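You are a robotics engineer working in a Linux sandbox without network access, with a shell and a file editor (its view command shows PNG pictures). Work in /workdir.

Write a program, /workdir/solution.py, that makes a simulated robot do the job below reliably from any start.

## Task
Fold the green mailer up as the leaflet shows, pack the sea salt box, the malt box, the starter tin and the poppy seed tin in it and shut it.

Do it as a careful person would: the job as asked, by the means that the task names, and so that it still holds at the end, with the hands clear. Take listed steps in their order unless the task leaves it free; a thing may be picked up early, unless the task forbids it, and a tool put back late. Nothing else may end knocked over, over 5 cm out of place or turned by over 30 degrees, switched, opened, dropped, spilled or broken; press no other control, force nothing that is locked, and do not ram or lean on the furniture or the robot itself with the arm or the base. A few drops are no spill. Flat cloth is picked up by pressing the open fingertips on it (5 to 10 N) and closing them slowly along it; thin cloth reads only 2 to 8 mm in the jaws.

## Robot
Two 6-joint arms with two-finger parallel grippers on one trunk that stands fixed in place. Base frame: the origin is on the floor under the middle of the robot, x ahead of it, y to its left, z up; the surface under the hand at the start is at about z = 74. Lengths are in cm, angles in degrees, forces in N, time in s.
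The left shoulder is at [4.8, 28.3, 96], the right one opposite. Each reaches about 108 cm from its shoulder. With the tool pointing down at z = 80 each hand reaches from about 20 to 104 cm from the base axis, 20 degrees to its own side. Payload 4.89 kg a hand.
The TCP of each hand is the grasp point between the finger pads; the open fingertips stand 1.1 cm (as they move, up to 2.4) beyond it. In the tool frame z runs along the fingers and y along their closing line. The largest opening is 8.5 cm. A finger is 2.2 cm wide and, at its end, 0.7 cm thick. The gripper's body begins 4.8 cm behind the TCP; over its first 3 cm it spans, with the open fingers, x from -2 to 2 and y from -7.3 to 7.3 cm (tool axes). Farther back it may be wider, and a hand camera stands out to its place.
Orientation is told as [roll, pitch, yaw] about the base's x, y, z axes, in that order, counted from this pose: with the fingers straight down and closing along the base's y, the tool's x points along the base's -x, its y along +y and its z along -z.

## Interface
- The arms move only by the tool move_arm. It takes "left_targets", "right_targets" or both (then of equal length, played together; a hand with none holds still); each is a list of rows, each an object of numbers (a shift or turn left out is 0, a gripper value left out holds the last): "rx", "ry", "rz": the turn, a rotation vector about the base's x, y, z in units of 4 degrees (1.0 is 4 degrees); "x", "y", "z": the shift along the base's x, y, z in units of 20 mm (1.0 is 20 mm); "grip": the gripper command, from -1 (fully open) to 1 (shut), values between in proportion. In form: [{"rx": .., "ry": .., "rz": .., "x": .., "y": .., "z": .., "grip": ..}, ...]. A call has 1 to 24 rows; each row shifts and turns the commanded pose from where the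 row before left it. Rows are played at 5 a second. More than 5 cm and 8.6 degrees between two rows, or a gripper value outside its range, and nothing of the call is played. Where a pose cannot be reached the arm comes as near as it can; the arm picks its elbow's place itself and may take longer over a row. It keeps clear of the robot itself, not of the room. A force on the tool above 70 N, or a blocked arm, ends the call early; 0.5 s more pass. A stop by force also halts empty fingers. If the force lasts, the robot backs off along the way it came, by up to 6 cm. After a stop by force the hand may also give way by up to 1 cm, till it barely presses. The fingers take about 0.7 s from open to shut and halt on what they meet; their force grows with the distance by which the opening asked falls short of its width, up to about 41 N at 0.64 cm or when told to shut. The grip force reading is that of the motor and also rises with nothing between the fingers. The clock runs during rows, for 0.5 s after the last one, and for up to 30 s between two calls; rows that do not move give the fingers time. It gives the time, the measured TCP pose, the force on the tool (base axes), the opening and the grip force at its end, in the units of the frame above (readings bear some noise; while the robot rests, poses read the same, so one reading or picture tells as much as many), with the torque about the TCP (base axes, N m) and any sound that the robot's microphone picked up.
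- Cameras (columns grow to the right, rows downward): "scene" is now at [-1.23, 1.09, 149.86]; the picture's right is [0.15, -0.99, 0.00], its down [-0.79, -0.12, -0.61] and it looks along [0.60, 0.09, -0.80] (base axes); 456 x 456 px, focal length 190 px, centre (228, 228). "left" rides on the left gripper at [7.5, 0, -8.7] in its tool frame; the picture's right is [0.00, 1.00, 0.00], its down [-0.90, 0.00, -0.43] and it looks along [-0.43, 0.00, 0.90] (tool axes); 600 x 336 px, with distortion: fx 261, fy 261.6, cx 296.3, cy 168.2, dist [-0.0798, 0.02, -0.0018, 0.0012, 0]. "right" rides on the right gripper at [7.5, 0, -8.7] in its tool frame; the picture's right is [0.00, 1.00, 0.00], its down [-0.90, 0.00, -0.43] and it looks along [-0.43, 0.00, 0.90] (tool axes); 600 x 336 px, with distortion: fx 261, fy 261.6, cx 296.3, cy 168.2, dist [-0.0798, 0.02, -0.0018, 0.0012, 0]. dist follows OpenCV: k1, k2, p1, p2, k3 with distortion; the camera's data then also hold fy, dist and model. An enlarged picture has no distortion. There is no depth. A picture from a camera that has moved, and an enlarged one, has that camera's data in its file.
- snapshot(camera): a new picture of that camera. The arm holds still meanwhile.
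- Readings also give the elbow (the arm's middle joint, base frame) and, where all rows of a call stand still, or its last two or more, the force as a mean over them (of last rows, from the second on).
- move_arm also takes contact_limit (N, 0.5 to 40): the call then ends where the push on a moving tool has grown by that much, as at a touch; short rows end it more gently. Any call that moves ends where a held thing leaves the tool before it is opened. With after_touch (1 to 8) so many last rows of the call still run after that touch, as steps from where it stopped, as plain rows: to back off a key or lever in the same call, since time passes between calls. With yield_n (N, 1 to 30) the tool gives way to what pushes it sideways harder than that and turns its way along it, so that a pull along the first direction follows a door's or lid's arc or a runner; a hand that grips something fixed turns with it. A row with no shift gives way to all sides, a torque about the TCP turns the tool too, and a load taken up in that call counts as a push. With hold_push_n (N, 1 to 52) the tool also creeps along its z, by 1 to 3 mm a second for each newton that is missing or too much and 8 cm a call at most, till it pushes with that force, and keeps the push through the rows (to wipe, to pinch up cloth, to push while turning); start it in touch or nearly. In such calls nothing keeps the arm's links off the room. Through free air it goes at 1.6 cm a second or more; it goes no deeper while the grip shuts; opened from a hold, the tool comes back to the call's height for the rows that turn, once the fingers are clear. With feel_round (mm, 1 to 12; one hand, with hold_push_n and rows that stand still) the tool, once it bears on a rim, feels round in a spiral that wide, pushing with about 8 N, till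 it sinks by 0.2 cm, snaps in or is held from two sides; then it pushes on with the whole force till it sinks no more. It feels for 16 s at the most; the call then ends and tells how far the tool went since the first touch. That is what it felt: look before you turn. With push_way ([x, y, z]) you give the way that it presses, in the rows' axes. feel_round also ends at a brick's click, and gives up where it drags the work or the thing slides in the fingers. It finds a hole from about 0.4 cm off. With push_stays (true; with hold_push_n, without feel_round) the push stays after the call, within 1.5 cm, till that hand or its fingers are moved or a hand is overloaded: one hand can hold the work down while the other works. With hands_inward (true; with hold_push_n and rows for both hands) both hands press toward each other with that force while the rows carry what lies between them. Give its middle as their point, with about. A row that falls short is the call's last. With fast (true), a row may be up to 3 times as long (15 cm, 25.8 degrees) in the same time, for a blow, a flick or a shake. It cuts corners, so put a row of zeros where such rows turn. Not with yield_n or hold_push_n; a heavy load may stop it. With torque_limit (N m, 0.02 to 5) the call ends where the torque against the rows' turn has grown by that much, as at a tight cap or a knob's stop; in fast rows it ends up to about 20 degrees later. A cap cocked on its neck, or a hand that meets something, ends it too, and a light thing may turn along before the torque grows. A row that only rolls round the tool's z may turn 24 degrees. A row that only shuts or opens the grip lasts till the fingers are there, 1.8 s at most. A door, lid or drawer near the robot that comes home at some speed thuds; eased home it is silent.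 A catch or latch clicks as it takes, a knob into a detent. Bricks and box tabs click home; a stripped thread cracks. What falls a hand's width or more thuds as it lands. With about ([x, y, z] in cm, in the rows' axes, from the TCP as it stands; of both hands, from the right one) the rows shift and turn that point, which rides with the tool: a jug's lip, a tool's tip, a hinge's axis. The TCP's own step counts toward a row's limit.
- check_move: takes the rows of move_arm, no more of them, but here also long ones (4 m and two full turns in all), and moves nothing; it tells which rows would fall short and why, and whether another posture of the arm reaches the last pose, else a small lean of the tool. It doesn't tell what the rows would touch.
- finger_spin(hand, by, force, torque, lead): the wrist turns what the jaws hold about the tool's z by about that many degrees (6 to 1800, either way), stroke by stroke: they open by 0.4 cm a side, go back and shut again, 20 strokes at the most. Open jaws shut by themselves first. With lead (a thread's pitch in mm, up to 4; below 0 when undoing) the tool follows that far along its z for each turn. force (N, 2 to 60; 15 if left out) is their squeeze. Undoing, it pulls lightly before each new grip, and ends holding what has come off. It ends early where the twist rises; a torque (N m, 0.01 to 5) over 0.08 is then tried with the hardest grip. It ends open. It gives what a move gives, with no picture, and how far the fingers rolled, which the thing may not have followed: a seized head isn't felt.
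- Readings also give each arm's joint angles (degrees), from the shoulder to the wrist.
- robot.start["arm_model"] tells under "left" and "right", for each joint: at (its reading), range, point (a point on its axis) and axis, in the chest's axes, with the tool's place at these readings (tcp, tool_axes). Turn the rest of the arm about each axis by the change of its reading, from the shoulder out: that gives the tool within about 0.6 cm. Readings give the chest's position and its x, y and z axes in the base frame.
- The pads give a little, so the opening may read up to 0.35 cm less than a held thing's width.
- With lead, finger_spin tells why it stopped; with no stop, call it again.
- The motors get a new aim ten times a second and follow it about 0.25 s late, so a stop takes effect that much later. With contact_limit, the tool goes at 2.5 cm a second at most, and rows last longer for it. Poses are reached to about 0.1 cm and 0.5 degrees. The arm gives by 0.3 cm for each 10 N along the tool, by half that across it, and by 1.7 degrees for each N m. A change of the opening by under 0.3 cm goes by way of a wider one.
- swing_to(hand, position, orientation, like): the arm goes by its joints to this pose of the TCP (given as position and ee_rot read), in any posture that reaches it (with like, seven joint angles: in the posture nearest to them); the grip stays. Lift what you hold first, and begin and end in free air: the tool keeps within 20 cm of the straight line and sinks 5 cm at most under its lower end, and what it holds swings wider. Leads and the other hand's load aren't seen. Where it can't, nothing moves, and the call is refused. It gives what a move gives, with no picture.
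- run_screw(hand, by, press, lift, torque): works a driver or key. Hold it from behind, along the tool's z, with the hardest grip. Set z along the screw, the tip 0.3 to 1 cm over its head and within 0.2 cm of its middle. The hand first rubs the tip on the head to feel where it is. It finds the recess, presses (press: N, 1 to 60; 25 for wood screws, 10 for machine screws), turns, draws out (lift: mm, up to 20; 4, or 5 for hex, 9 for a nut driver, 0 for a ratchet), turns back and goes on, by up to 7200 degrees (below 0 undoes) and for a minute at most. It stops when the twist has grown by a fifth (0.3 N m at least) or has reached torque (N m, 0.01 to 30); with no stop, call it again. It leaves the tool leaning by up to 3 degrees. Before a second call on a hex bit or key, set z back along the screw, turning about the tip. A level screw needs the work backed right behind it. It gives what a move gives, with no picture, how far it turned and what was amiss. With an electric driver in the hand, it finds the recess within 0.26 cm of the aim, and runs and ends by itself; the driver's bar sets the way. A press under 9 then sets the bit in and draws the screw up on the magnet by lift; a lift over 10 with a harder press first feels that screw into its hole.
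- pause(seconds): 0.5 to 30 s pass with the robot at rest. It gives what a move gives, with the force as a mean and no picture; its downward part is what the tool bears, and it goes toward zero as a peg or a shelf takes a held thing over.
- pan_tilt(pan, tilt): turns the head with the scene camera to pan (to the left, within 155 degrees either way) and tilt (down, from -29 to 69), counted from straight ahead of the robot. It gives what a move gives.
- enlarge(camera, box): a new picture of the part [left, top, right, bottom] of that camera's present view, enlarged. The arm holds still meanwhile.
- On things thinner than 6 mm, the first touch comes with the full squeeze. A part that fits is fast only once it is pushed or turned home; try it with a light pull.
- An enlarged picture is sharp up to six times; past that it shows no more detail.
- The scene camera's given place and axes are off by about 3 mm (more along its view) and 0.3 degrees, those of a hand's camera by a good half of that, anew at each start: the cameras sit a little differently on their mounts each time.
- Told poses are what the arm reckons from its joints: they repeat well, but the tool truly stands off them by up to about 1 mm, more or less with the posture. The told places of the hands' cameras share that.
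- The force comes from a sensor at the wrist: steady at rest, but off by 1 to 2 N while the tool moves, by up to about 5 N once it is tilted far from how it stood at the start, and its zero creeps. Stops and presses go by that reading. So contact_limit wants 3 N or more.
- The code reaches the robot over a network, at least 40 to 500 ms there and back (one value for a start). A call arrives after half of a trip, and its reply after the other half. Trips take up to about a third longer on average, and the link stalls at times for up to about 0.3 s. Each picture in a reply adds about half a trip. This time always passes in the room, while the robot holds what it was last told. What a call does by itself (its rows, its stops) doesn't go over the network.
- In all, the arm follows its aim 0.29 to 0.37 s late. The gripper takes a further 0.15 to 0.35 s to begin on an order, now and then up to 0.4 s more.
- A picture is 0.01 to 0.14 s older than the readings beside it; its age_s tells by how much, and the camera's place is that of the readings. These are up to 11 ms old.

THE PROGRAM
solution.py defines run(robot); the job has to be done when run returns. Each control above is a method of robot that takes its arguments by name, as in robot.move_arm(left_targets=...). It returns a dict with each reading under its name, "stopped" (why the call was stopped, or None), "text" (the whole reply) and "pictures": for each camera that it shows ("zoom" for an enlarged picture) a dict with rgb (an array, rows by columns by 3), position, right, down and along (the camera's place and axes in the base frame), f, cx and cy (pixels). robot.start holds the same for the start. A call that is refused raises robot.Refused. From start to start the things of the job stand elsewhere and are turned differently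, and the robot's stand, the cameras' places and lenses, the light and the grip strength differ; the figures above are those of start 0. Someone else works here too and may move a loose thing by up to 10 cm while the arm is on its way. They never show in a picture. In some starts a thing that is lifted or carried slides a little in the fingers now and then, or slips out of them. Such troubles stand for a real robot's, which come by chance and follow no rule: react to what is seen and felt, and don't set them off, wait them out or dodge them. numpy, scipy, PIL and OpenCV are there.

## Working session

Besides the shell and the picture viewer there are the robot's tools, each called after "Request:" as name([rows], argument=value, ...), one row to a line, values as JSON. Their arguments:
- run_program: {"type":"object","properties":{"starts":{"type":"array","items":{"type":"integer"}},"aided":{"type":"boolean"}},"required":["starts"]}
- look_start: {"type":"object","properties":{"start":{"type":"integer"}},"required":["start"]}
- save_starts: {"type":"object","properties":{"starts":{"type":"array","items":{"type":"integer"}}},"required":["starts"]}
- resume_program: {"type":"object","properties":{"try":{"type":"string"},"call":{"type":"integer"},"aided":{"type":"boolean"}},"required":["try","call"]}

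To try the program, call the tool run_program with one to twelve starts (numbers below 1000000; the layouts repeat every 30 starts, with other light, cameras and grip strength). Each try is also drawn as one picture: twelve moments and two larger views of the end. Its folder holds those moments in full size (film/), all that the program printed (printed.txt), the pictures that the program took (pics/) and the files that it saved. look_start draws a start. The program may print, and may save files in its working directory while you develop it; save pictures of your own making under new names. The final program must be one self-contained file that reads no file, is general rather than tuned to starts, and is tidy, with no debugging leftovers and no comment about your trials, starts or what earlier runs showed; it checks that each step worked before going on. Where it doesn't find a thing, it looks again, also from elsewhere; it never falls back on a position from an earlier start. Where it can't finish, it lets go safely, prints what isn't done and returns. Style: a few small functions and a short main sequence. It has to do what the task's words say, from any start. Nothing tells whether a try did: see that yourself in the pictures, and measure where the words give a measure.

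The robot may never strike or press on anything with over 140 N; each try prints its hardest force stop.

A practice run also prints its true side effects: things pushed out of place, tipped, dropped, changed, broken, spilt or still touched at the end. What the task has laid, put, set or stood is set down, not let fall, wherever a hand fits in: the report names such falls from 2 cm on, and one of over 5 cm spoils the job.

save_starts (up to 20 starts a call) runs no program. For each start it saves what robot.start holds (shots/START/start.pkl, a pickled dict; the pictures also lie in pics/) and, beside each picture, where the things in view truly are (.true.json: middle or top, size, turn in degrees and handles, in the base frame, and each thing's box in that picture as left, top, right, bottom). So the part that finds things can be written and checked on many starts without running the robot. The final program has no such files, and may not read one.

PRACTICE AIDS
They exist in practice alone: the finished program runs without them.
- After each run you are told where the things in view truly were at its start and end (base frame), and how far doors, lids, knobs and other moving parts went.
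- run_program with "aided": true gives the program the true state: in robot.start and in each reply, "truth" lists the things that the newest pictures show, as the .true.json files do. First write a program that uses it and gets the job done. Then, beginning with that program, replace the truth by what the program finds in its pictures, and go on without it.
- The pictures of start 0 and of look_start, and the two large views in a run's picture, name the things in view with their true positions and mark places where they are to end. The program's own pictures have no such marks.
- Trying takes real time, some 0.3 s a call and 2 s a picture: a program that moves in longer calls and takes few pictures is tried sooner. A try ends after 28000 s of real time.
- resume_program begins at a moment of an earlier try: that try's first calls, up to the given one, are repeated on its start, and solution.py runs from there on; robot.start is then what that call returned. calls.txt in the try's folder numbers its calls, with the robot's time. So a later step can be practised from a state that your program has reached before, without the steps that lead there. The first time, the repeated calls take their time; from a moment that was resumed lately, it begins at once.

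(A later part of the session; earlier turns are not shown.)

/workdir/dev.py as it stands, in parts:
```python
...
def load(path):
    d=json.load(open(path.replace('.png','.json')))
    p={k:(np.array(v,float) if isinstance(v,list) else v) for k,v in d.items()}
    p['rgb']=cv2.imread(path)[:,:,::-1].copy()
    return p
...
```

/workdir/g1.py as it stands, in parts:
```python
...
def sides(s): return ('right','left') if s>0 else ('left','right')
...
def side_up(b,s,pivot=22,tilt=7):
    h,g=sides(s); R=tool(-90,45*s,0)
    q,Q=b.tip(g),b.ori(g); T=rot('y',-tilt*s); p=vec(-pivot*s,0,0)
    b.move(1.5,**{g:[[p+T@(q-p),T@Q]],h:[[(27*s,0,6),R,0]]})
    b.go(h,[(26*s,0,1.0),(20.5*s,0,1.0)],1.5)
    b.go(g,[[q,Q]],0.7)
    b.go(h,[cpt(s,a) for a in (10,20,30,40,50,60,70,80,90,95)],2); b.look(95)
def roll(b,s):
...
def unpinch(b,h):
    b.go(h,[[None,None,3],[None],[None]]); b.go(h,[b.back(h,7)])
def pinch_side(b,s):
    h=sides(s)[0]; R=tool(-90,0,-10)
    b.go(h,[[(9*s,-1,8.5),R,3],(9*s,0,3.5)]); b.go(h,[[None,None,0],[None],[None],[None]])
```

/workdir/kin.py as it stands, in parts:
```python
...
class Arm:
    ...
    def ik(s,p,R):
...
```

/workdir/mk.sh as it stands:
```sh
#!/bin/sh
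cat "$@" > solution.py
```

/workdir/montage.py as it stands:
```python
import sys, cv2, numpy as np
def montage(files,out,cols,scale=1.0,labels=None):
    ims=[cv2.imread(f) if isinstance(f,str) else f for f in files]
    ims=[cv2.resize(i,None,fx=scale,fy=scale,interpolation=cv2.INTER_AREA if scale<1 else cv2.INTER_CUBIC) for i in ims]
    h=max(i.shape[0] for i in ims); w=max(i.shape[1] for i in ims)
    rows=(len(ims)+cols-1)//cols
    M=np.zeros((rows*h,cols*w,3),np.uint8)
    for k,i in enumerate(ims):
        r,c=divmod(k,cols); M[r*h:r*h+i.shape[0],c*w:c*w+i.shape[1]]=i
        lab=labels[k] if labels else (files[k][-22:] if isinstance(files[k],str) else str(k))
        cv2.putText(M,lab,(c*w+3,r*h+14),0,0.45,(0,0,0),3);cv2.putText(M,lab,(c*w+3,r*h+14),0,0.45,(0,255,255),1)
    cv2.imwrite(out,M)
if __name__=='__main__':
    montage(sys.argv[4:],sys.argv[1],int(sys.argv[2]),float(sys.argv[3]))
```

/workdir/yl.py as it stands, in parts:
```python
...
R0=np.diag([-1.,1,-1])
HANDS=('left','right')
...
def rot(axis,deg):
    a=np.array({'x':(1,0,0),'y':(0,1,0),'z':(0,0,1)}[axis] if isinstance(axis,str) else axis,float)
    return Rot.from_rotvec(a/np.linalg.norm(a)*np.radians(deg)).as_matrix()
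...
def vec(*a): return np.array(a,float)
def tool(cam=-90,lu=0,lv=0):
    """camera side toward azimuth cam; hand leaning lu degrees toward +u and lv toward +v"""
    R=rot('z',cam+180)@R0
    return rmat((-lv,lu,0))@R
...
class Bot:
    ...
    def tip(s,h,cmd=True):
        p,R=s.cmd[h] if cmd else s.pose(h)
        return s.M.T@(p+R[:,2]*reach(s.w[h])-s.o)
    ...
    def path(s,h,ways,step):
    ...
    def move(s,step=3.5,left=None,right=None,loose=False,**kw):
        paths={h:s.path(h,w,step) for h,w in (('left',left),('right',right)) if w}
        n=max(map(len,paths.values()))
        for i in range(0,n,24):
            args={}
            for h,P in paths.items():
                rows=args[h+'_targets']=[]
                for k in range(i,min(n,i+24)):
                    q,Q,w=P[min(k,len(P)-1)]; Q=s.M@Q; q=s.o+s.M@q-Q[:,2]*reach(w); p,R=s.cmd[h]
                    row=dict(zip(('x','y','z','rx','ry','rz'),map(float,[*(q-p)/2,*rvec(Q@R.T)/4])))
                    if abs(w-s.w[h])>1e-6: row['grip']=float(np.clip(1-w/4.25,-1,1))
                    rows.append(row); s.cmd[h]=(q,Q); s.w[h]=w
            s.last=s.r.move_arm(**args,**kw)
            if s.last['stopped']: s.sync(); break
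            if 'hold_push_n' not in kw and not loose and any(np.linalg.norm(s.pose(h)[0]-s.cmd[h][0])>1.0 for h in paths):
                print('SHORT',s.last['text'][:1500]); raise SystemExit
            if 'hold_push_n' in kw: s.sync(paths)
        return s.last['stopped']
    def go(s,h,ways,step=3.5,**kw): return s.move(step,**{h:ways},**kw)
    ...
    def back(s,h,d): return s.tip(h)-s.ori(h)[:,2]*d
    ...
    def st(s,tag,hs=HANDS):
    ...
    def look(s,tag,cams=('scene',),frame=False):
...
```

```bash
cd /workdir; tail -3 runs/038_start13/calls.txt; cat > main.py <<'E'
def run(robot):
    b=Bot(robot); b.o=vec(73.1,0.3,74); b.M=rot('z',-88); b.w['left']=0; b.w['right']=0; b.things={'x':1}
    pinch_side(b,1); unpinch(b,'left'); b.go('left',[(-20,-6,12)]); b.look('swap')
    side_up(b,-1,9.5,6); roll(b,-1)
    unpinch(b,'right'); b.move(left=[(-22,-6,16)],right=[(22,-6,16)]); b.look('box',frame=True)
E
sh mk.sh yl.py g1.py main.py
```

```text
128 239.2 s move_arm
129 239.5 s enlarge
130 240.8 s move_arm
```

Request:
resume_program(try="runs/038_start13", call=130, aided=true)

```text
start 13: the program ran to its end; ended at 297 s after 35 calls; force stops 0; side effects: none; picture: runs/039_start13/film.png
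truly, at the start (base frame, cm): green mailer middle [73.3, -0.8, 74.1], turned -92.0 degrees; sea salt box middle [98.5, 17.3, 74.9], turned -87.0 degrees; green mailer inside top [73.7, -0.8, 74.3], turned -92.0 degrees; malt box middle [95.3, -21.2, 74.9], turned -102.0 degrees; starter tin middle [73.9, 34.3, 74.9], turned 20.0 degrees; poppy seed tin middle [79.3, -27.0, 74.9], turned -51.0 degrees; green mailer right inner wall middle [72.7, -19.9, 74.1], turned to 0.0 degrees (shut 90.0, open 0.0); green mailer right wall top middle [72.8, -16.6, 74.1], turned to 0.0 degrees (shut 90.0, open 0.0); green mailer right front ear middle [64.6, -11.9, 74.1], turned to -0.0 degrees (shut 90.0, open 0.0); green mailer right outer wall middle [72.9, -13.2, 74.1], turned to -0.0 degrees (shut 90.0, open 0.0); green mailer right back ear middle [81.2, -12.5, 74.1], turned to 0.0 degrees (shut 90.0, open 0.0); green mailer left front ear middle [65.3, 10.8, 74.1], turned to -0.0 degrees (shut 90.0, open 0.0); green mailer front wall middle [64.8, -0.6, 74.1], turned to 0.0 degrees (shut 90.0, open 0.0); green mailer left wall top middle [73.7, 14.9, 74.1], turned to 0.0 degrees (shut 90.0, open 0.0); green mailer left inner wall middle [73.8, 18.3, 74.1], turned to 0.0 degrees (shut 90.0, open 0.0); green mailer left outer wall middle [73.6, 11.6, 74.1], turned to -0.0 degrees (shut 90.0, open 0.0)
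truly, at the end (base frame, cm): green mailer middle [73.3, 0.4, 74.1], turned -88.0 degrees; sea salt box middle [98.5, 17.3, 74.9], turned -87.0 degrees; green mailer inside top [73.7, 0.4, 74.3], turned -88.0 degrees; malt box middle [95.3, -21.2, 74.9], turned -102.0 degrees; starter tin middle [73.9, 34.3, 74.9], turned 20.0 degrees; poppy seed tin middle [79.3, -27.0, 74.9], turned -51.0 degrees; green mailer right lid wing middle [80.1, -9.8, 85.5], turned to 0.0 degrees (shut 90.0, open 0.0); green mailer left lid wing middle [79.3, 11.0, 85.5], turned to 0.0 degrees (shut 90.0, open 0.0); green mailer left wall top middle [73.0, 9.4, 80.3], turned to 81.2 degrees (shut 90.0, open 0.0); green mailer right wall top middle [73.6, -8.6, 80.3], turned to 80.8 degrees (shut 90.0, open 0.0); green mailer left front ear middle [69.9, 9.3, 77.1], turned to 89.5 degrees (shut 90.0, open 0.0); green mailer right front ear middle [70.5, -8.7, 77.1], turned to 89.5 degrees (shut 90.0, open 0.0); green mailer left outer wall middle [73.0, 9.7, 77.2], turned to 89.6 degrees (shut 90.0, open 0.0); green mailer right outer wall middle [73.6, -9.0, 77.2], turned to 89.6 degrees (shut 90.0, open 0.0); green mailer left inner wall middle [73.0, 9.0, 77.4], turned to 98.1 degrees (shut 90.0, open 0.0); green mailer right inner wall middle [73.6, -8.2, 77.4], turned to 98.4 degrees (shut 90.0, open 0.0)
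truly, parts that move: green mailer right inner wall turns from 90 (shut) to 0 (open) degrees: 0 at the start, 0 to 109.6 on the way, 98.4 at the end; green mailer right wall top turns from 90 (shut) to 0 (open) degrees: 0 at the start, -0.2 to 90.4 on the way, 80.8 at the end; green mailer right front ear turns from 90 (shut) to 0 (open) degrees: -0 at the start, -0 to 165.5 on the way, 89.5 at the end; green mailer right outer wall turns from 90 (shut) to 0 (open) degrees: -0 at the start, -1.6 to 90.4 on the way, 89.6 at the end; green mailer right back ear turns from 90 (shut) to 0 (open) degrees: 0 at the start, -36.7 to 154.6 on the way, 89.4 at the end; green mailer left front ear turns from 90 (shut) to 0 (open) degrees: -0 at the start, -0 to 162.2 on the way, 89.5 at the end; green mailer front wall turns from 90 (shut) to 0 (open) degrees: 0 at the start, 0 to 89.9 on the way, 88.9 at the end; green mailer left wall top turns from 90 (shut) to 0 (open) degrees: 0 at the start, -0.6 to 94.3 on the way, 81.2 at the end
  LOOK swap: [-0.1  0.1  0.2] yaw -88.0 tilt 0  BW=84 FW=89 RBE=90 RFE=90 RIW=99 ROW=90 RWT=81
  LOOK 95: [-0.1  0.2  0.2] yaw -88.0 tilt 0  LFE=89 LIW=5 LOW=89 LWT=6 RBE=90 RFE=90 RIW=99 ROW=90 RWT=81
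  LOOK 150: [-0.1  0.2  0.2] yaw -88.0 tilt 0  LBE=90 LFE=90 LIW=56 LOW=90 LWT=94 RBE=90 RFE=90 RIW=99 ROW=90 RWT=81
  LOOK 170: [-0.1  0.2  0.2] yaw -88.0 tilt 0  LBE=89 LFE=89 LIW=81 LOW=89 LWT=85 RBE=90 RFE=90 RIW=99 ROW=90 RWT=81
  LOOK 180: [-0.1  0.2  0.2] yaw -88.0 tilt 0  LBE=90 LFE=90 LIW=107 LOW=90 LWT=70 RBE=90 RFE=90 RIW=99 ROW=90 RWT=81
shut t=279.4 | l: [-8.97 0.04 2.19] F[1.3 -0.2 6.3] w0.9 | r: [8.99 0.01 3.54] F[0.3 0.5 0.6] w1.0
  LOOK shut: [-0.1  0.2  0.2] yaw -88.0 tilt 0  LBE=90 LFE=90 LIW=110 LOW=90 LWT=70 RBE=90 RFE=90 RIW=99 ROW=90 RWT=81
  LOOK open: [-0.1  0.2  0.2] yaw -88.0 tilt 0  LFE=90 LIW=105 LOW=90 LWT=74 RBE=90 RFE=90 RIW=99 ROW=90 RWT=81
top t=289.4 | l: [-8.79 -0.41 6.76] F[0.8 0.4 1.8] w0.0 | r: [8.95 -0.00 3.52] F[-1.2 0.3 -0.1] w1.0 | heard: click, click
  LOOK top: [-0.1  0.2  0.2] yaw -88.0 tilt 0  LFE=90 LIW=98 LOW=90 LWT=81 RBE=90 RFE=90 RIW=99 ROW=90 RWT=81
  LOOK box: [73.3, 0.4, 74.1] yaw -88.0 tilt 0  LFE=90 LIW=98 LOW=90 LWT=81 RFE=90 RIW=98 ROW=90 RWT=81
```

```bash
cd /workdir; tail -2 runs/039_start13/calls.txt; P=runs/039_start13/pics; python montage.py v/m.png 2 1.5 $(ls $P/*zoom.png | tail -1) $(ls runs/003_start0/pics/*zoom.png | head -3); python - <<'E'
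import json,glob
for s in (0,13):
  t=json.load(open(glob.glob(f'/workdir/shots/{s}/pics/*scene*.true.json')[0]))
  for x in t['things']:
    if 'mailer ' not in x['name'] or 'inside' in x['name']: print({k:v for k,v in x.items() if k!='box'})
  print({k:v for k,v in t.items() if k!='things'})
E
```

```text
164 296.7 s move_arm
165 297.0 s enlarge
{'name': 'green mailer', 'centre': [77.4, -2.9, 74.1], 'size': [18.6, 10.8, 0.3], 'yaw': -37.0, 'tilt': 0, 'foot_top_z': [74.0, 74.3]}
{'name': 'sea salt box', 'centre': [69.2, 24.1, 74.9], 'size': [5.8, 3.8, 1.9], 'yaw': -160.0, 'tilt': 0, 'foot_top_z': [74.0, 75.9]}
{'name': 'green mailer inside', 'top': [77.6, -2.6, 74.3], 'size': [14.2, 8.1], 'yaw': -37.0}
{'name': 'malt box', 'centre': [67.5, -29.8, 74.9], 'size': [5.8, 3.8, 1.9], 'yaw': 172.0, 'tilt': 0, 'foot_top_z': [74.0, 75.9]}
{'name': 'starter tin', 'centre': [86.3, 27.5, 74.9], 'size': [4.9, 4.9, 1.9], 'yaw': 69.0, 'tilt': 0, 'foot_top_z': [74.0, 75.9]}
{'name': 'poppy seed tin', 'centre': [83.0, -29.1, 74.9], 'size': [4.9, 4.9, 1.9], 'yaw': 25.0, 'tilt': 0, 'foot_top_z': [74.0, 75.9]}
{'name': 'blue handle', 'centre': [70.9, 46.0, 77.0], 'size': [3.4, 3.4, 6.0], 'yaw': 0.0, 'tilt': 0, 'foot_top_z': [74.0, 80.0]}
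{'name': 'blue t-shirt', 'centre': [74.7, -63.5, 76.2], 'corners': [[74.4, -54.0, 75.6], [64.1, -66.6, 75.0], [80.3, -75.1, 74.5], [85.8, -61.7, 75.5]], 'top_z': 80.5, 'own_corners': [[79.8, -61.2, 74.3], [74.3, -64.1, 74.2], [71.5, -57.3, 74.1], [79.1, -75.0, 74.1]], 'lies_open': 0.22, 'neck': [70.2, -67.0, 74.2]}
{'name': 'red handle', 'centre': [80.9, 45.0, 77.0], 'size': [3.4, 3.4, 6.0], 'yaw': 0.0, 'tilt': 0, 'foot_top_z': [74.0, 80.0]}
{'time_s': 0.0}
{'name': 'green mailer', 'centre': [73.3, -0.8, 74.1], 'size': [18.6, 10.8, 0.3], 'yaw': -92.0, 'tilt': 0, 'foot_top_z': [74.0, 74.3]}
{'name': 'sea salt box', 'centre': [98.5, 17.3, 74.9], 'size': [5.8, 3.8, 1.9], 'yaw': -87.0, 'tilt': 0, 'foot_top_z': [74.0, 75.9]}
{'name': 'green mailer inside', 'top': [73.7, -0.8, 74.3], 'size': [14.2, 8.1], 'yaw': -92.0}
{'name': 'malt box', 'centre': [95.3, -21.2, 74.9], 'size': [5.8, 3.8, 1.9], 'yaw': -102.0, 'tilt': 0, 'foot_top_z': [74.0, 75.9]}
{'name': 'starter tin', 'centre': [73.9, 34.3, 74.9], 'size': [4.9, 4.9, 1.9], 'yaw': 20.0, 'tilt': 0, 'foot_top_z': [74.0, 75.9]}
{'name': 'poppy seed tin', 'centre': [79.3, -27.0, 74.9], 'size': [4.9, 4.9, 1.9], 'yaw': -51.0, 'tilt': 0, 'foot_top_z': [74.0, 75.9]}
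{'time_s': 0.0}
```

View /workdir/v/m.png

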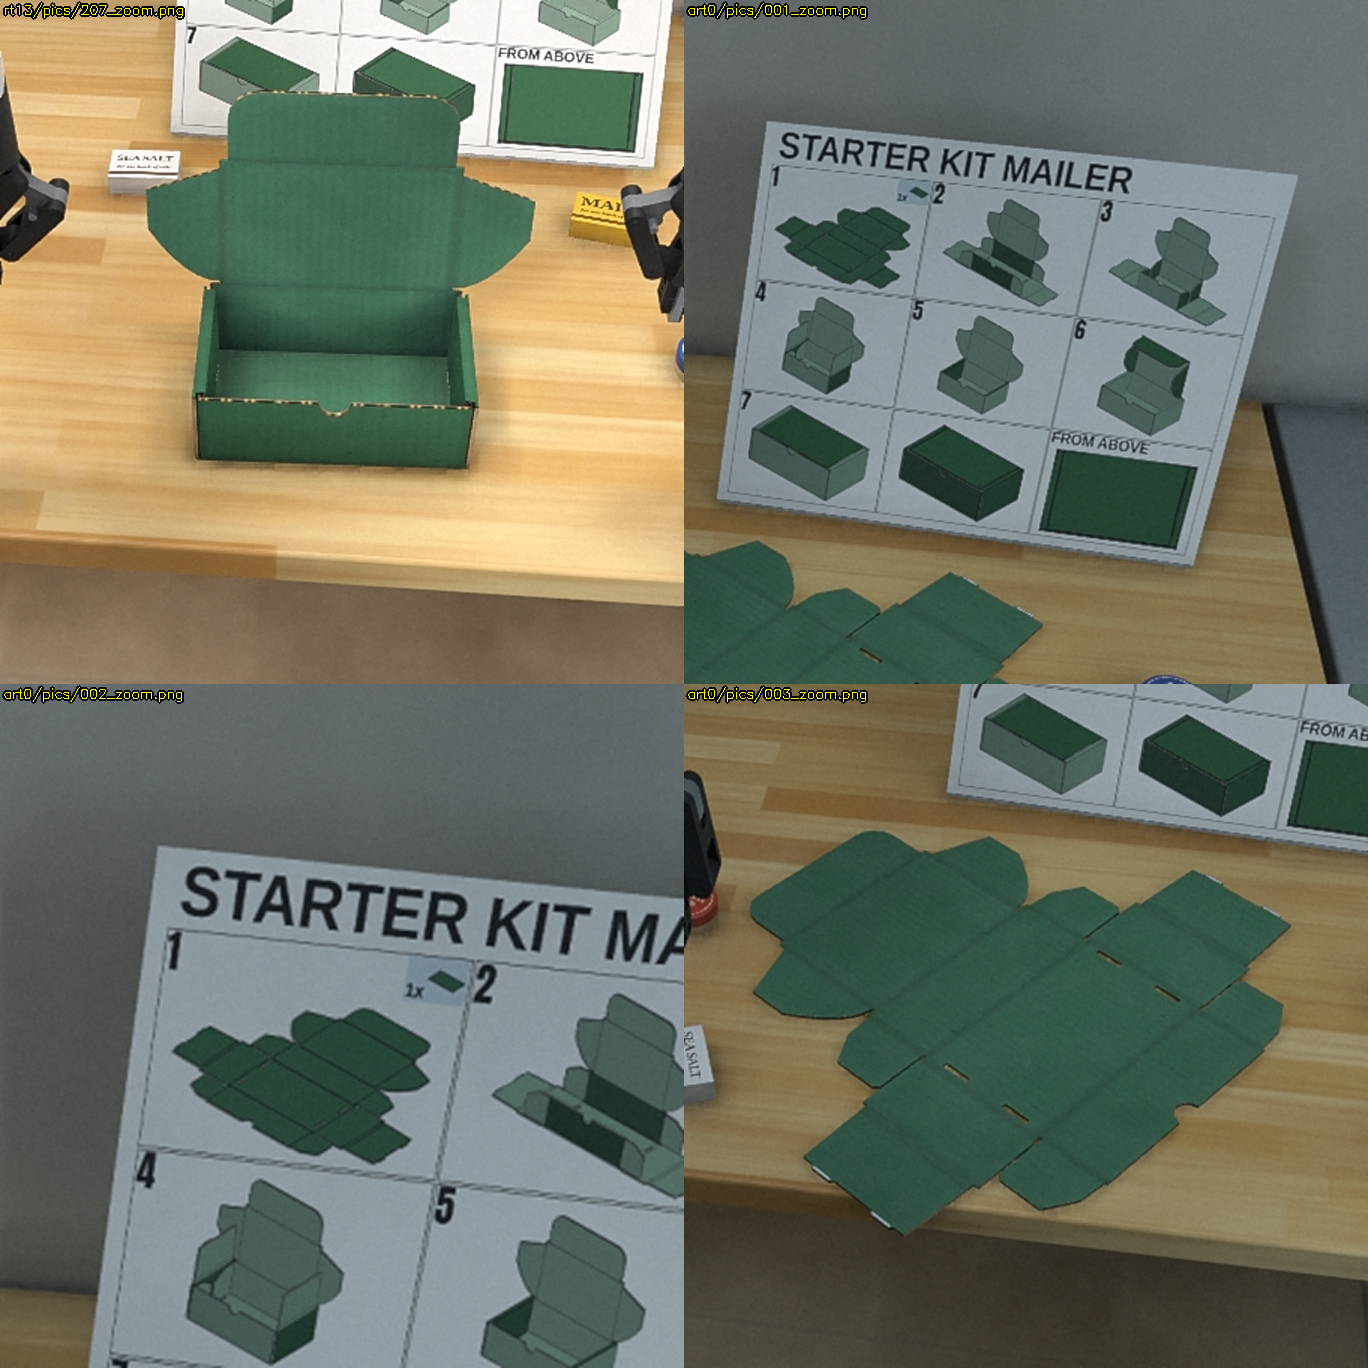

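```bash
cd /workdir; cat rect.py; cat dev.py; python - <<'E'
import json,glob,numpy as np
for s in range(30):
  T={}
  for f in glob.glob(f'/workdir/shots/{s}/pics/*.true.json'):
    for x in json.load(open(f))['things']: T[x['name']]=x
  o=[]
  for n in ('green mailer','sea salt box','starter tin','malt box','poppy seed tin'):
    x=T.get(n)
    o.append('-' if not x else f"{x['centre'][0]:.0f},{x['centre'][1]:.0f}"+(f"@{x['yaw']:.0f}" if 'tin' not in n else ''))
  sz={n:tuple(T[n]['size']) for n in T if n in('green mailer','sea salt box','starter tin','malt box','poppy seed tin')}
  print(s,' | '.join(o),len(set(sz.values())),sorted(set(sz.values())) if s%10==0 else '')
E
```

```text
import sys,numpy as np,cv2
from dev import *
def rect(p,x0=50,x1=115,y0=-50,y1=50,s=10,z=74):
    X,Y=np.meshgrid(np.arange(x1,x0,-1/s),np.arange(y1,y0,-1/s),indexing='ij')
    uv=project(p,np.stack([X,Y,0*X+z],-1).reshape(-1,3))[0].reshape(*X.shape,2).astype(np.float32)
    im=cv2.remap(p['rgb'],uv[...,0],uv[...,1],cv2.INTER_CUBIC)
    for x in range(x0,x1,5): cv2.line(im,(0,int((x1-x)*s)),(12,int((x1-x)*s)),(255,0,0)); cv2.putText(im,str(x),(14,int((x1-x)*s)+4),0,0.35,(255,0,0))
    for y in range(y0,y1,10): cv2.line(im,(int((y1-y)*s),0),(int((y1-y)*s),12),(255,0,0)); cv2.putText(im,str(y),(int((y1-y)*s)-8,24),0,0.35,(255,0,0))
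    return im
if __name__=='__main__':
    ims=[rect(load(f),45,120,-70,70,3.5) for f in sys.argv[2:]]
    while len(ims)%2: ims.append(ims[0]*0)
    cv2.imwrite(sys.argv[1],np.vstack([np.hstack(ims[i:i+2]) for i in range(0,len(ims),2)])[...,::-1])
import json, cv2, numpy as np, glob
def load(path):
    d=json.load(open(path.replace('.png','.json')))
    p={k:(np.array(v,float) if isinstance(v,list) else v) for k,v in d.items()}
    p['rgb']=cv2.imread(path)[:,:,::-1].copy()
    return p
def project(p,P):
    d=np.asarray(P,float)-p['position']
    z=d@p['along']; x=d@p['right']/z; y=d@p['down']/z
    if p.get('dist') is not None:
        k1,k2,p1,p2,k3=p['dist']; r2=x*x+y*y; g=1+k1*r2+k2*r2*r2+k3*r2**3
        x,y=x*g+2*p1*x*y+p2*(r2+2*x*x), y*g+p1*(r2+2*y*y)+2*p2*x*y
    return np.stack([p['cx']+p['f']*x,p['cy']+p.get('fy',p['f'])*y],-1),z
0 77,-3@-37 | 69,24@-160 | 86,28 | 68,-30@172 | 83,-29 3 [(4.9, 4.9, 1.9), (5.8, 3.8, 1.9), (18.6, 10.8, 0.3)]
1 76,2@-56 | 84,37@141 | 75,37 | 98,-18@30 | 76,-28 3 
2 73,5@-79 | 74,38@98 | 101,27 | 90,-14@-1 | 94,-24 3 
3 85,7@107 | 81,36@-132 | 100,38 | 81,-30@-109 | 80,-20 3 
4 76,7@-95 | 95,35@-99 | 71,38 | 68,-25@-175 | 84,-14 3 
5 76,2@-75 | 84,36@-171 | 87,26 | 96,-16@5 | 68,-27 3 
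6 77,-13@-56 | 72,14@76 | 85,15 | 100,-34@43 | 76,-41 3 
7 78,11@-117 | 91,44@-17 | 77,36 | 67,-20@90 | 77,-15 3 
8 80,-4@-169 | 74,33@-142 | 66,34 | 66,-22@-44 | 67,-31 3 
9 73,6@-61 | 90,36@-110 | 73,37 | 90,-38@-147 | 75,-20 3 
10 86,7@125 | 94,28@15 | 77,34 | 96,-39@-29 | 82,-43 3 [(4.9, 4.9, 1.9), (5.8, 3.8, 1.9), (18.6, 10.8, 0.3)]
11 74,-1@-119 | 86,24@169 | 70,34 | 76,-31@50 | 84,-29 3 
12 76,-7@-73 | 90,32@-17 | 86,21 | 93,-23@-101 | 104,-22 3 
13 73,-1@-92 | 98,17@-87 | 74,34 | 95,-21@-102 | 79,-27 3 
14 73,4@-96 | 74,35@-72 | 82,35 | 74,-25@-93 | 86,-33 3 
15 75,-11@-111 | 86,19@160 | 69,27 | 73,-38@157 | 101,-38 3 
16 74,-6@-101 | 95,11@-88 | 92,27 | 69,-40@-65 | 92,-35 3 
17 72,-8@-62 | 85,21@119 | 73,24 | 98,-27@-133 | 74,-36 3 
18 77,4@-57 | 73,33@118 | 78,43 | 68,-15@101 | 75,-26 3 
19 72,3@-94 | 84,29@42 | 76,33 | 65,-25@-3 | 87,-34 3 
20 76,-6@-115 | 72,31@-129 | 90,23 | 87,-36@171 | 101,-34 3 [(4.9, 4.9, 1.9), (5.8, 3.8, 1.9), (18.6, 10.8, 0.3)]
21 86,-5@73 | 75,26@34 | 87,38 | 88,-38@120 | 72,-32 3 
22 72,-9@-97 | 85,26@-107 | 94,11 | 89,-40@-107 | 69,-42 3 
23 74,-1@-115 | 80,26@60 | 91,23 | 76,-28@155 | 86,-37 3 
24 87,3@71 | 87,33@88 | 70,32 | 75,-23@-82 | 89,-35 3 
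25 72,-3@-113 | 88,25@89 | 71,30 | 95,-38@83 | 68,-36 3 
26 76,-5@-45 | 73,17@142 | 67,43 | 69,-31@-175 | 82,-35 3 
27 82,7@58 | 85,31@159 | 79,39 | 91,-29@-41 | 76,-28 3 
28 74,-6@-97 | 76,23@-135 | 66,19 | 67,-32@-148 | 83,-36 3 
29 72,-2@-108 | 84,25@-82 | 66,22 | 86,-37@107 | 76,-37 3 
```

```bash
cd /workdir; cat > g2.py <<'E'
ITEMS=(('sea salt box',-1,3.8,(-2.5,0.4,0.3)),('malt box',1,3.8,(2.5,0.4,0.3)),('starter tin',-1,4.9,(-3.2,0.4,2.2)),('poppy seed tin',1,4.9,(3.2,0.4,2.2)))
def pack(b):
    b.r.snapshot(camera='scene'); T={t['name']:t for t in b.r.snapshot(camera='scene')['truth']}
    for name,s,w,goal in ITEMS:
        h=sides(s)[0]; t=T[name]; p=b.M.T@(np.array(t['centre'])-b.o); p[2]=0.55
        cam=-90
        if 'box' in name: cam=(t['yaw']-np.degrees(np.arctan2(b.M[1,0],b.M[0,0])))%180-180
        P=tool(-90,0,-10); R=rot('z',cam+90)@P
        b.go(h,[[p+(0,0,11),R,w+2.5],p+(0,0,3),p]); b.go(h,[[None,None,0],[None],[None]]); b.st('grip',(h,))
        g=vec(*goal)+(0,0,0.55)
        b.go(h,[p+(0,0,11),[(g[0],g[1]-1.6,11.5),P],g+(0,-0.15,1.0)])
        b.go(h,[g-(0,0,0.6)],0.3,contact_limit=4); b.st('set',(h,))
        b.go(h,[[None,None,w+0.6],[None],[None]]); b.go(h,[b.back(h,9),(22*s,-6,16)]); b.look('packed')
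E
cat > main.py <<'E'
def run(robot):
    b=Bot(robot); b.o=vec(73.3,0.4,74); b.M=rot('z',-88); b.w['left']=0; b.w['right']=3; b.things={'x':1}
    b.move(left=[(-20,-14,25)],right=[(20,-14,25)])
    pack(b)
    for n,t in b.things.items():
        if 'tin' in n or 'box' in n: print(n,np.round(b.M.T@(np.array(t['centre'])-b.o),1),t['yaw'],t['tilt'])
E
sh mk.sh yl.py g1.py g2.py main.py
```

```text
(no output)
```

Request:
resume_program(try="runs/039_start13", call=165, aided=true)

```text
start 13: the program ran to its end; ended at 304 s after 4 calls; force stops 0; side effects: none; picture: runs/040_start13/film.png
truly, at the start (base frame, cm): green mailer middle [73.3, -0.8, 74.1], turned -92.0 degrees; sea salt box middle [98.5, 17.3, 74.9], turned -87.0 degrees; green mailer inside top [73.7, -0.8, 74.3], turned -92.0 degrees; malt box middle [95.3, -21.2, 74.9], turned -102.0 degrees; starter tin middle [73.9, 34.3, 74.9], turned 20.0 degrees; poppy seed tin middle [79.3, -27.0, 74.9], turned -51.0 degrees; green mailer right inner wall middle [72.7, -19.9, 74.1], turned to 0.0 degrees (shut 90.0, open 0.0); green mailer right wall top middle [72.8, -16.6, 74.1], turned to 0.0 degrees (shut 90.0, open 0.0); green mailer right front ear middle [64.6, -11.9, 74.1], turned to -0.0 degrees (shut 90.0, open 0.0); green mailer right outer wall middle [72.9, -13.2, 74.1], turned to -0.0 degrees (shut 90.0, open 0.0); green mailer right back ear middle [81.2, -12.5, 74.1], turned to 0.0 degrees (shut 90.0, open 0.0); green mailer left front ear middle [65.3, 10.8, 74.1], turned to -0.0 degrees (shut 90.0, open 0.0); green mailer front wall middle [64.8, -0.6, 74.1], turned to 0.0 degrees (shut 90.0, open 0.0); green mailer left wall top middle [73.7, 14.9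, 74.1], turned to 0.0 degrees (shut 90.0, open 0.0); green mailer left inner wall middle [73.8, 18.3, 74.1], turned to 0.0 degrees (shut 90.0, open 0.0); green mailer left outer wall middle [73.6, 11.6, 74.1], turned to -0.0 degrees (shut 90.0, open 0.0)
truly, at the end (base frame, cm): green mailer middle [73.3, 0.4, 74.1], turned -88.0 degrees; sea salt box middle [98.5, 17.3, 74.9], turned -87.0 degrees; green mailer inside top [73.7, 0.4, 74.3], turned -88.0 degrees; malt box middle [95.3, -21.2, 74.9], turned -102.0 degrees; starter tin middle [73.9, 34.3, 74.9], turned 20.0 degrees; poppy seed tin middle [79.3, -27.0, 74.9], turned -51.0 degrees; green mailer left lid wing middle [79.3, 11.0, 85.5], turned to 0.0 degrees (shut 90.0, open 0.0); green mailer tuck flap middle [80.4, 0.6, 93.3], turned to 1.1 degrees (shut 90.0, open 0.0); green mailer lid middle [79.7, 0.6, 85.5], turned to 0.1 degrees (shut 90.0, open 0.0); green mailer left back ear middle [76.3, 9.5, 77.3], turned to 89.4 degrees (shut 90.0, open 0.0); green mailer left wall top middle [73.0, 9.4, 80.3], turned to 81.2 degrees (shut 90.0, open 0.0); green mailer back wall middle [79.0, 0.6, 77.2], turned to 84.8 degrees (shut 90.0, open 0.0); green mailer left outer wall middle [73.0, 9.7, 77.2], turned to 89.6 degrees (shut 90.0, open 0.0); green mailer left inner wall middle [73.0, 9.0, 77.4], turned to 98.1 degrees (shut 90.0, open 0.0); green mailer right wall top middle [73.6, -8.6, 80.3], turned to 80.8 degrees (shut 90.0, open 0.0); green mailer right lid wing middle [80.1, -9.8, 85.5], turned to 0.0 degrees (shut 90.0, open 0.0)
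truly, parts that move: green mailer right inner wall turns from 90 (shut) to 0 (open) degrees: 0 at the start, 0 to 99.3 on the way, 98.4 at the end; green mailer right wall top turns from 90 (shut) to 0 (open) degrees: 0 at the start, 0 to 81.4 on the way, 80.8 at the end; green mailer right front ear turns from 90 (shut) to 0 (open) degrees: -0 at the start, -0 to 89.8 on the way, 89.5 at the end; green mailer right outer wall turns from 90 (shut) to 0 (open) degrees: -0 at the start, -0 to 90.3 on the way, 89.6 at the end; green mailer right back ear turns from 90 (shut) to 0 (open) degrees: 0 at the start, 0 to 0 on the way, 0 at the end; green mailer left front ear turns from 90 (shut) to 0 (open) degrees: -0 at the start, -0 to 90 on the way, 89.5 at the end; green mailer front wall turns from 90 (shut) to 0 (open) degrees: 0 at the start, 0 to 89.4 on the way, 88.2 at the end; green mailer left wall top turns from 90 (shut) to 0 (open) degrees: 0 at the start, -0.4 to 94.3 on the way, 81.2 at the end
SHORT clock: 303.4
left_position: [95.59, 17.75, 88.3]
left_ee_rot: [0.2, -9.7, -80.6]
left_wrist_force: [-0.4, 0.1, -0.2]
left_moment: [-0.02, -0.05, 0.04]
left_width: 6.29
left_gripper_force: 0.0
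left_joint angles: [4.3, 77.4, 0.0, 3.2, 83.1, 80.6, -76.1]
left_elbow: [47.29, 38.19, 105.3]
left hand out of reach, approached as far as the arm can: row 13 (row 13: joint 3 at its end (1 is at the shoulder); short by 3.0 cm and 6.0 degrees)
right_position: [59.58, -20.09, 101.3]
right_ee_rot: [0.0, -10.1, 2.0]
right_wrist_force: [-0.5, 0.3, -0.2]
right_moment: [-0.04, -0.07, 0.01]
right_width: 3.04
right_gripper_force: 0.1
right_joint angles: [9.4, 8.2, 0.0, 103.8, 122.0, 91.3, 7.3]
right_elbow: [11.9, -40.31, 138.1]
left joints allow a turn about the tool's z of: [90.0, -250.0]
chest position: [-0.01, 0.0, 96.0]
chest axes: [[1.0, 0.0, 0.0], [0.0, 1.0, 0.0], [0.0, 0.0, 1.0]]
head pan, tilt: [4.2, 40.9]
```

```bash
cd /workdir; cat > v/t3.py <<'E'
import sys; sys.path.insert(0,'/workdir')
from kin import *
for h in HANDS: print(h,np.round(Arm(h).pt,1).tolist(),np.round(Arm(h).ax,2).tolist(),Arm(h).rng.tolist())
for y in (10,20,30,40):
  for z in (74.5,80):
    o=[]
    for lean in (0,10,20,30,40):
        A=Arm('left'); x=80
        while x<125:
            R=rot('y',-lean)@rot('z',0)@R0; R=rot('z',-90)@tool(-90,0,-lean)
            A.ik(vec(x,y,z)-R[:,2]*2.3,R); e=A.ik(vec(x,y,z)-R[:,2]*2.3,R)
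            if e>0.05 or A.q[2]<15: break
            x+=0.5
        o.append(x-0.5)
    print(y,z,o)
E
python v/t3.py
```

```text
left [[6.0, 42.0, 96.0], [2.7, 28.6, 96.0], [10.7, 40.1, 138.2], [46.7, 31.4, 125.4], [43.7, 19.0, 125.4], [53.4, 16.6, 115.4]] [[0.0, 0.0, -1.0], [0.24, 0.97, 0.0], [0.24, 0.97, 0.0], [-0.24, -0.97, 0.0], [0.97, -0.24, 0.0], [-0.0, 0.0, 1.0]] [[-170.0, 170.0], [-95.0, 112.0], [2.0, 164.0], [-66.0, 273.0], [-170.0, 170.0], [-175.0, 175.0]]
right [[6.0, -42.0, 96.0], [4.2, -28.3, 96.0], [20.6, -39.4, 135.8], [56.9, -34.6, 121.8], [55.3, -22.0, 121.8], [65.2, -20.7, 111.8]] [[0.0, 0.0, 1.0], [-0.13, 0.99, 0.0], [-0.13, 0.99, 0.0], [0.13, -0.99, 0.0], [-0.99, -0.13, 0.0], [-0.0, -0.0, -1.0]] [[-170.0, 170.0], [-95.0, 112.0], [2.0, 164.0], [-66.0, 273.0], [-170.0, 170.0], [-175.0, 175.0]]
10 74.5 [92.0, 96.5, 100.5, 104.0, 106.5]
10 80 [91.5, 96.0, 100.0, 104.0, 106.5]
20 74.5 [95.0, 99.5, 103.5, 107.0, 109.5]
20 80 [94.5, 99.0, 103.5, 107.0, 109.5]
30 74.5 [97.0, 101.5, 105.5, 109.0, 111.5]
30 80 [96.5, 101.0, 105.0, 109.0, 111.5]
40 74.5 [97.5, 102.0, 106.0, 109.5, 112.0]
40 80 [97.0, 101.5, 106.0, 109.5, 112.5]
```

```bash
cd /workdir; cat > g2.py <<'E'
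ITEMS=(('sea salt box',-1,3.8,(-2.5,0.4,0.3)),('malt box',1,3.8,(2.5,0.4,0.3)),('starter tin',-1,4.9,(-3.2,0.4,2.2)),('poppy seed tin',1,4.9,(3.2,0.4,2.2)))
def grab(b,h,p,R,w):
    b.go(h,[[p+(0,-3,8),R,w+2.5],p+(0,0,3),p]); b.go(h,[[None,None,0],[None],[None]]); b.st('grip',(h,))
def drop(b,h,g,w):
    b.go(h,[g-(0,0,0.6)],0.3,contact_limit=4); b.st('set',(h,))
    b.go(h,[[None,None,w+0.6],[None],[None]]); b.go(h,[b.back(h,9)])
def pack(b):
    T={t['name']:t for t in b.r.snapshot(camera='scene')['truth']}
    for name,s,w,goal in ITEMS:
        h=sides(s)[0]; t=T[name]; p=b.M.T@(np.array(t['centre'])-b.o); p[2]=0.55
        cam=-90
        if 'box' in name:
            yaw=t['yaw']-np.degrees(np.arctan2(b.M[1,0],b.M[0,0]))
            cam=(yaw+90)%180-180; grab(b,h,p,rot('z',cam+90)@tool(-90,0,-20),5.8)
            q=vec(19*s,6,0.55); b.go(h,[p+(0,-2,4),[q+(0,0,4),rot('z',45*s)@tool(-90,0,-20)],q+(0,0,1)]); drop(b,h,q,5.8)
            p=q; cam=-90-45*s
        P=tool(-90,0,-8); R=rot('z',cam+90)@P
        grab(b,h,p,R,w)
        g=vec(*goal)+(0,0,0.55)
        b.go(h,[p+(0,0,11),[(g[0],g[1]-1.6,11.5),P],g+(0,-0.15,1.0)])
        drop(b,h,g,w); b.go(h,[(22*s,-6,16)]); b.look('packed')
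E
sh mk.sh yl.py g1.py g2.py main.py
```

```text
(no output)
```

Request:
resume_program(try="runs/039_start13", call=165, aided=true)

```text
start 13: the program ran to its end; ended at 303 s after 3 calls; force stops 0; side effects: kit salt is still touched; picture: runs/041_start13/film.png
truly, at the start (base frame, cm): green mailer middle [73.3, -0.8, 74.1], turned -92.0 degrees; sea salt box middle [98.5, 17.3, 74.9], turned -87.0 degrees; green mailer inside top [73.7, -0.8, 74.3], turned -92.0 degrees; malt box middle [95.3, -21.2, 74.9], turned -102.0 degrees; starter tin middle [73.9, 34.3, 74.9], turned 20.0 degrees; poppy seed tin middle [79.3, -27.0, 74.9], turned -51.0 degrees; green mailer right inner wall middle [72.7, -19.9, 74.1], turned to 0.0 degrees (shut 90.0, open 0.0); green mailer right wall top middle [72.8, -16.6, 74.1], turned to 0.0 degrees (shut 90.0, open 0.0); green mailer right front ear middle [64.6, -11.9, 74.1], turned to -0.0 degrees (shut 90.0, open 0.0); green mailer right outer wall middle [72.9, -13.2, 74.1], turned to -0.0 degrees (shut 90.0, open 0.0); green mailer right back ear middle [81.2, -12.5, 74.1], turned to 0.0 degrees (shut 90.0, open 0.0); green mailer left front ear middle [65.3, 10.8, 74.1], turned to -0.0 degrees (shut 90.0, open 0.0); green mailer front wall middle [64.8, -0.6, 74.1], turned to 0.0 degrees (shut 90.0, open 0.0); green mailer left wall top middle [73.7, 14.9, 74.1], turned to 0.0 degrees (shut 90.0, open 0.0); green mailer left inner wall middle [73.8, 18.3, 74.1], turned to 0.0 degrees (shut 90.0, open 0.0); green mailer left outer wall middle [73.6, 11.6, 74.1], turned to -0.0 degrees (shut 90.0, open 0.0)
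truly, at the end (base frame, cm): green mailer middle [73.3, 0.4, 74.1], turned -88.0 degrees; sea salt box middle [97.7, 20.6, 74.9], turned -87.0 degrees; green mailer inside top [73.7, 0.4, 74.3], turned -88.0 degrees; malt box middle [95.3, -21.2, 74.9], turned -102.0 degrees; starter tin middle [73.9, 34.3, 74.9], turned 20.0 degrees; poppy seed tin middle [79.3, -27.0, 74.9], turned -51.0 degrees; green mailer left lid wing middle [79.3, 11.0, 85.5], turned to 0.0 degrees (shut 90.0, open 0.0); green mailer left back ear middle [76.3, 9.5, 77.3], turned to 89.4 degrees (shut 90.0, open 0.0); green mailer back wall middle [79.0, 0.6, 77.2], turned to 84.8 degrees (shut 90.0, open 0.0); green mailer left outer wall middle [73.0, 9.7, 77.2], turned to 89.6 degrees (shut 90.0, open 0.0); green mailer lid middle [79.7, 0.6, 85.5], turned to 0.1 degrees (shut 90.0, open 0.0); green mailer left inner wall middle [73.0, 9.0, 77.4], turned to 98.1 degrees (shut 90.0, open 0.0); green mailer left wall top middle [73.0, 9.4, 80.3], turned to 81.2 degrees (shut 90.0, open 0.0); green mailer right wall top middle [73.6, -8.6, 80.3], turned to 80.8 degrees (shut 90.0, open 0.0); leaflet middle [113.9, -5.4, 87.3], turned -92.0 degrees; green mailer right lid wing middle [80.1, -9.8, 85.5], turned to 0.0 degrees (shut 90.0, open 0.0)
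truly, parts that move: green mailer right inner wall turns from 90 (shut) to 0 (open) degrees: 0 at the start, 0 to 98.4 on the way, 98.4 at the end; green mailer right wall top turns from 90 (shut) to 0 (open) degrees: 0 at the start, 0 to 80.8 on the way, 80.8 at the end; green mailer right front ear turns from 90 (shut) to 0 (open) degrees: -0 at the start, -0 to 89.5 on the way, 89.5 at the end; green mailer right outer wall turns from 90 (shut) to 0 (open) degrees: -0 at the start, -0 to 89.6 on the way, 89.6 at the end; green mailer right back ear turns from 90 (shut) to 0 (open) degrees: 0 at the start, 0 to 0 on the way, 0 at the end; green mailer left front ear turns from 90 (shut) to 0 (open) degrees: -0 at the start, -0 to 89.5 on the way, 89.5 at the end; green mailer front wall turns from 90 (shut) to 0 (open) degrees: 0 at the start, 0 to 0 on the way, 0 at the end; green mailer left wall top turns from 90 (shut) to 0 (open) degrees: 0 at the start, 0 to 81.2 on the way, 81.2 at the end
SHORT clock: 303.2
left_position: [98.23, 17.48, 77.04]
left_ee_rot: [1.5, -20.3, 3.0]
left_wrist_force: [0.3, 6.0, 21.5]
left_moment: [0.95, 0.3, 0.03]
left_width: 8.57
left_gripper_force: 6.6
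left_joint angles: [8.2, 71.7, 0.0, 37.8, 129.1, 95.3, 10.5]
left_elbow: [45.79, 35.59, 109.3]
right_position: [59.52, -20.1, 101.33]
right_ee_rot: [0.0, -10.2, 2.0]
right_wrist_force: [-0.8, 0.5, -0.1]
right_moment: [-0.09, -0.1, 0.01]
right_width: 3.04
right_gripper_force: 0.1
right_joint angles: [9.4, 8.2, 0.0, 103.8, 122.1, 91.3, 7.3]
right_elbow: [11.9, -40.31, 138.1]
left joints allow a turn about the tool's z of: [180.0, -160.0]
chest position: [-0.06, -0.03, 96.01]
chest axes: [[1.0, 0.0, 0.0007], [0.0, 1.0, 0.0001], [-0.0007, -0.0001, 1.0]]
head pan, tilt: [4.2, 40.9]
```

```bash
cd /workdir; python - <<'E'
s=open('g2.py').read()
s=s.replace('''def grab(b,h,p,R,w):
    b.go(h,[[p+(0,-3,8),R,w+2.5],p+(0,0,3),p]); b.go''','''def grab(b,h,p,R,w,name):
    for k in range(4):
        b.go(h,[[p+(0,-2,8),R,w+2.5],p-R[:,2]*4])
        t=[t for t in b.r.snapshot(camera=h)['truth'] if t['name']==name][0]; q=b.M.T@(np.array(t['centre'])-b.o); q[2]=0.55
        if np.linalg.norm(q-p)<0.5: break
        print('moved',name,np.round(q-p,1)); p=q
    b.go(h,[q],1,contact_limit=6); b.go''').replace(",5.8)\n            q=",",5.8,name)\n            q=").replace("grab(b,h,p,R,w)\n","grab(b,h,p,R,w,name)\n").replace("b.go(h,[p+(0,-2,4),","b.go(h,[b.tip(h)+(0,-2,4),").replace("b.go(h,[p+(0,0,11),","b.go(h,[b.tip(h)+(0,0,11),")
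open('g2.py','w').write(s)
s=open('yl.py').read()
s=s.replace("print('SHORT',s.last['text'][:1500])","s.st('SHORT'); print([l for l in s.last['text'].split('\\n') if 'reach' in l])")
open('yl.py','w').write(s)
E
sh mk.sh yl.py g1.py g2.py main.py
```

```text
(no output)
```

Request:
resume_program(try="runs/039_start13", call=165, aided=true)

```text
start 13: the program ran to its end; ended at 377 s after 41 calls; force stops 0; side effects: none; picture: runs/042_start13/film.png
truly, at the start (base frame, cm): green mailer middle [73.3, -0.8, 74.1], turned -92.0 degrees; sea salt box middle [98.5, 17.3, 74.9], turned -87.0 degrees; green mailer inside top [73.7, -0.8, 74.3], turned -92.0 degrees; malt box middle [95.3, -21.2, 74.9], turned -102.0 degrees; starter tin middle [73.9, 34.3, 74.9], turned 20.0 degrees; poppy seed tin middle [79.3, -27.0, 74.9], turned -51.0 degrees; green mailer right inner wall middle [72.7, -19.9, 74.1], turned to 0.0 degrees (shut 90.0, open 0.0); green mailer right wall top middle [72.8, -16.6, 74.1], turned to 0.0 degrees (shut 90.0, open 0.0); green mailer right front ear middle [64.6, -11.9, 74.1], turned to -0.0 degrees (shut 90.0, open 0.0); green mailer right outer wall middle [72.9, -13.2, 74.1], turned to -0.0 degrees (shut 90.0, open 0.0); green mailer right back ear middle [81.2, -12.5, 74.1], turned to 0.0 degrees (shut 90.0, open 0.0); green mailer left front ear middle [65.3, 10.8, 74.1], turned to -0.0 degrees (shut 90.0, open 0.0); green mailer front wall middle [64.8, -0.6, 74.1], turned to 0.0 degrees (shut 90.0, open 0.0); green mailer left wall top middle [73.7, 14.9, 74.1], turned to 0.0 degrees (shut 90.0, open 0.0); green mailer left inner wall middle [73.8, 18.3, 74.1], turned to 0.0 degrees (shut 90.0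, open 0.0); green mailer left outer wall middle [73.6, 11.6, 74.1], turned to -0.0 degrees (shut 90.0, open 0.0)
truly, at the end (base frame, cm): green mailer middle [75.4, 0.7, 74.1], turned -85.0 degrees; sea salt box middle [74.2, 3.1, 75.2], turned -170.0 degrees; green mailer inside top [75.8, 0.7, 74.3], turned -85.0 degrees; malt box middle [73.3, -2.1, 75.2], turned 4.0 degrees; starter tin middle [73.9, 34.3, 74.9], turned 20.0 degrees; poppy seed tin middle [79.3, -27.0, 74.9], turned -51.0 degrees; green mailer left wall top middle [74.7, 9.7, 80.3], turned to 81.2 degrees (shut 90.0, open 0.0); green mailer left lid wing middle [81.1, 11.6, 85.5], turned to -1.4 degrees (shut 90.0, open 0.0); green mailer right wall top middle [76.1, -8.3, 80.3], turned to 80.8 degrees (shut 90.0, open 0.0); green mailer right front ear middle [73.0, -8.5, 77.2], turned to 89.5 degrees (shut 90.0, open 0.0); green mailer right lid wing middle [82.8, -9.2, 85.5], turned to -1.4 degrees (shut 90.0, open 0.0); green mailer left outer wall middle [74.7, 10.0, 77.2], turned to 89.6 degrees (shut 90.0, open 0.0); green mailer left inner wall middle [74.7, 9.3, 77.4], turned to 98.1 degrees (shut 90.0, open 0.0); green mailer right outer wall middle [76.2, -8.6, 77.2], turned to 89.6 degrees (shut 90.0, open 0.0); green mailer right inner wall middle [76.1, -7.9, 77.4], turned to 98.4 degrees (shut 90.0, open 0.0); green mailer left back ear middle [78.0, 10.0, 77.3], turned to 89.4 degrees (shut 90.0, open 0.0)
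truly, parts that move: green mailer right inner wall turns from 90 (shut) to 0 (open) degrees: 0 at the start, 0 to 98.4 on the way, 98.4 at the end; green mailer right wall top turns from 90 (shut) to 0 (open) degrees: 0 at the start, 0 to 80.8 on the way, 80.8 at the end; green mailer right front ear turns from 90 (shut) to 0 (open) degrees: -0 at the start, -0 to 89.5 on the way, 89.5 at the end; green mailer right outer wall turns from 90 (shut) to 0 (open) degrees: -0 at the start, -0 to 89.6 on the way, 89.6 at the end; green mailer right back ear turns from 90 (shut) to 0 (open) degrees: 0 at the start, 0 to 89.4 on the way, 89.4 at the end; green mailer left front ear turns from 90 (shut) to 0 (open) degrees: -0 at the start, -0 to 89.5 on the way, 89.5 at the end; green mailer front wall turns from 90 (shut) to 0 (open) degrees: 0 at the start, 0 to 88.2 on the way, 87.7 at the end; green mailer left wall top turns from 90 (shut) to 0 (open) degrees: 0 at the start, 0 to 81.2 on the way, 81.2 at the end
moved sea salt box [-7.1 -1.6  0. ]
grip t=310.7 | l: [-23.02 24.26 0.58] F[-0.1 -0.1 -0.5] w5.9
set t=315.7 | l: [-18.97 6.07 0.13] F[0.1 0.3 0.6] w5.9
grip t=327.9 | l: [-19.25 5.94 0.55] F[-0.3 0.3 0.0] w3.8
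set t=333.5 | l: [-2.50 0.29 0.88] F[0.3 0.1 0.5] w3.8
  LOOK packed: [-0.3  0.9  0.1] yaw -96.0 tilt 0  FW=88 LBE=89 LIW=98 LOW=90 LWT=81
grip t=348.9 | r: [22.30 21.22 0.54] F[-0.2 -0.2 0.0] w5.8
set t=354.2 | r: [18.98 5.96 0.32] F[-0.2 -0.6 -0.1] w5.8
grip t=366.5 | r: [19.04 6.03 0.52] F[-0.9 -0.3 0.0] w3.8
set t=371.4 | r: [2.43 0.29 1.60] F[0.2 -0.1 1.1] w3.8
  LOOK packed: [-0.2  2.1  0.1] yaw -85.0 tilt 0  LBE=89 LIW=98 LOW=90 LWT=81 RBE=89 RIW=98 ROW=90 RWT=81
```

```bash
cd /workdir; python - <<'E'
s=open('g2.py').read()
s=s.replace("b.go(h,[b.tip(h)+(0,0,11),[(g[0]","b.go(h,[b.tip(h)+(2*s,-2,6),[(23*s,-3,11.5),P],[(g[0]")
open('g2.py','w').write(s)
E
sh mk.sh yl.py g1.py g2.py main.py
```

```text
(no output)
```

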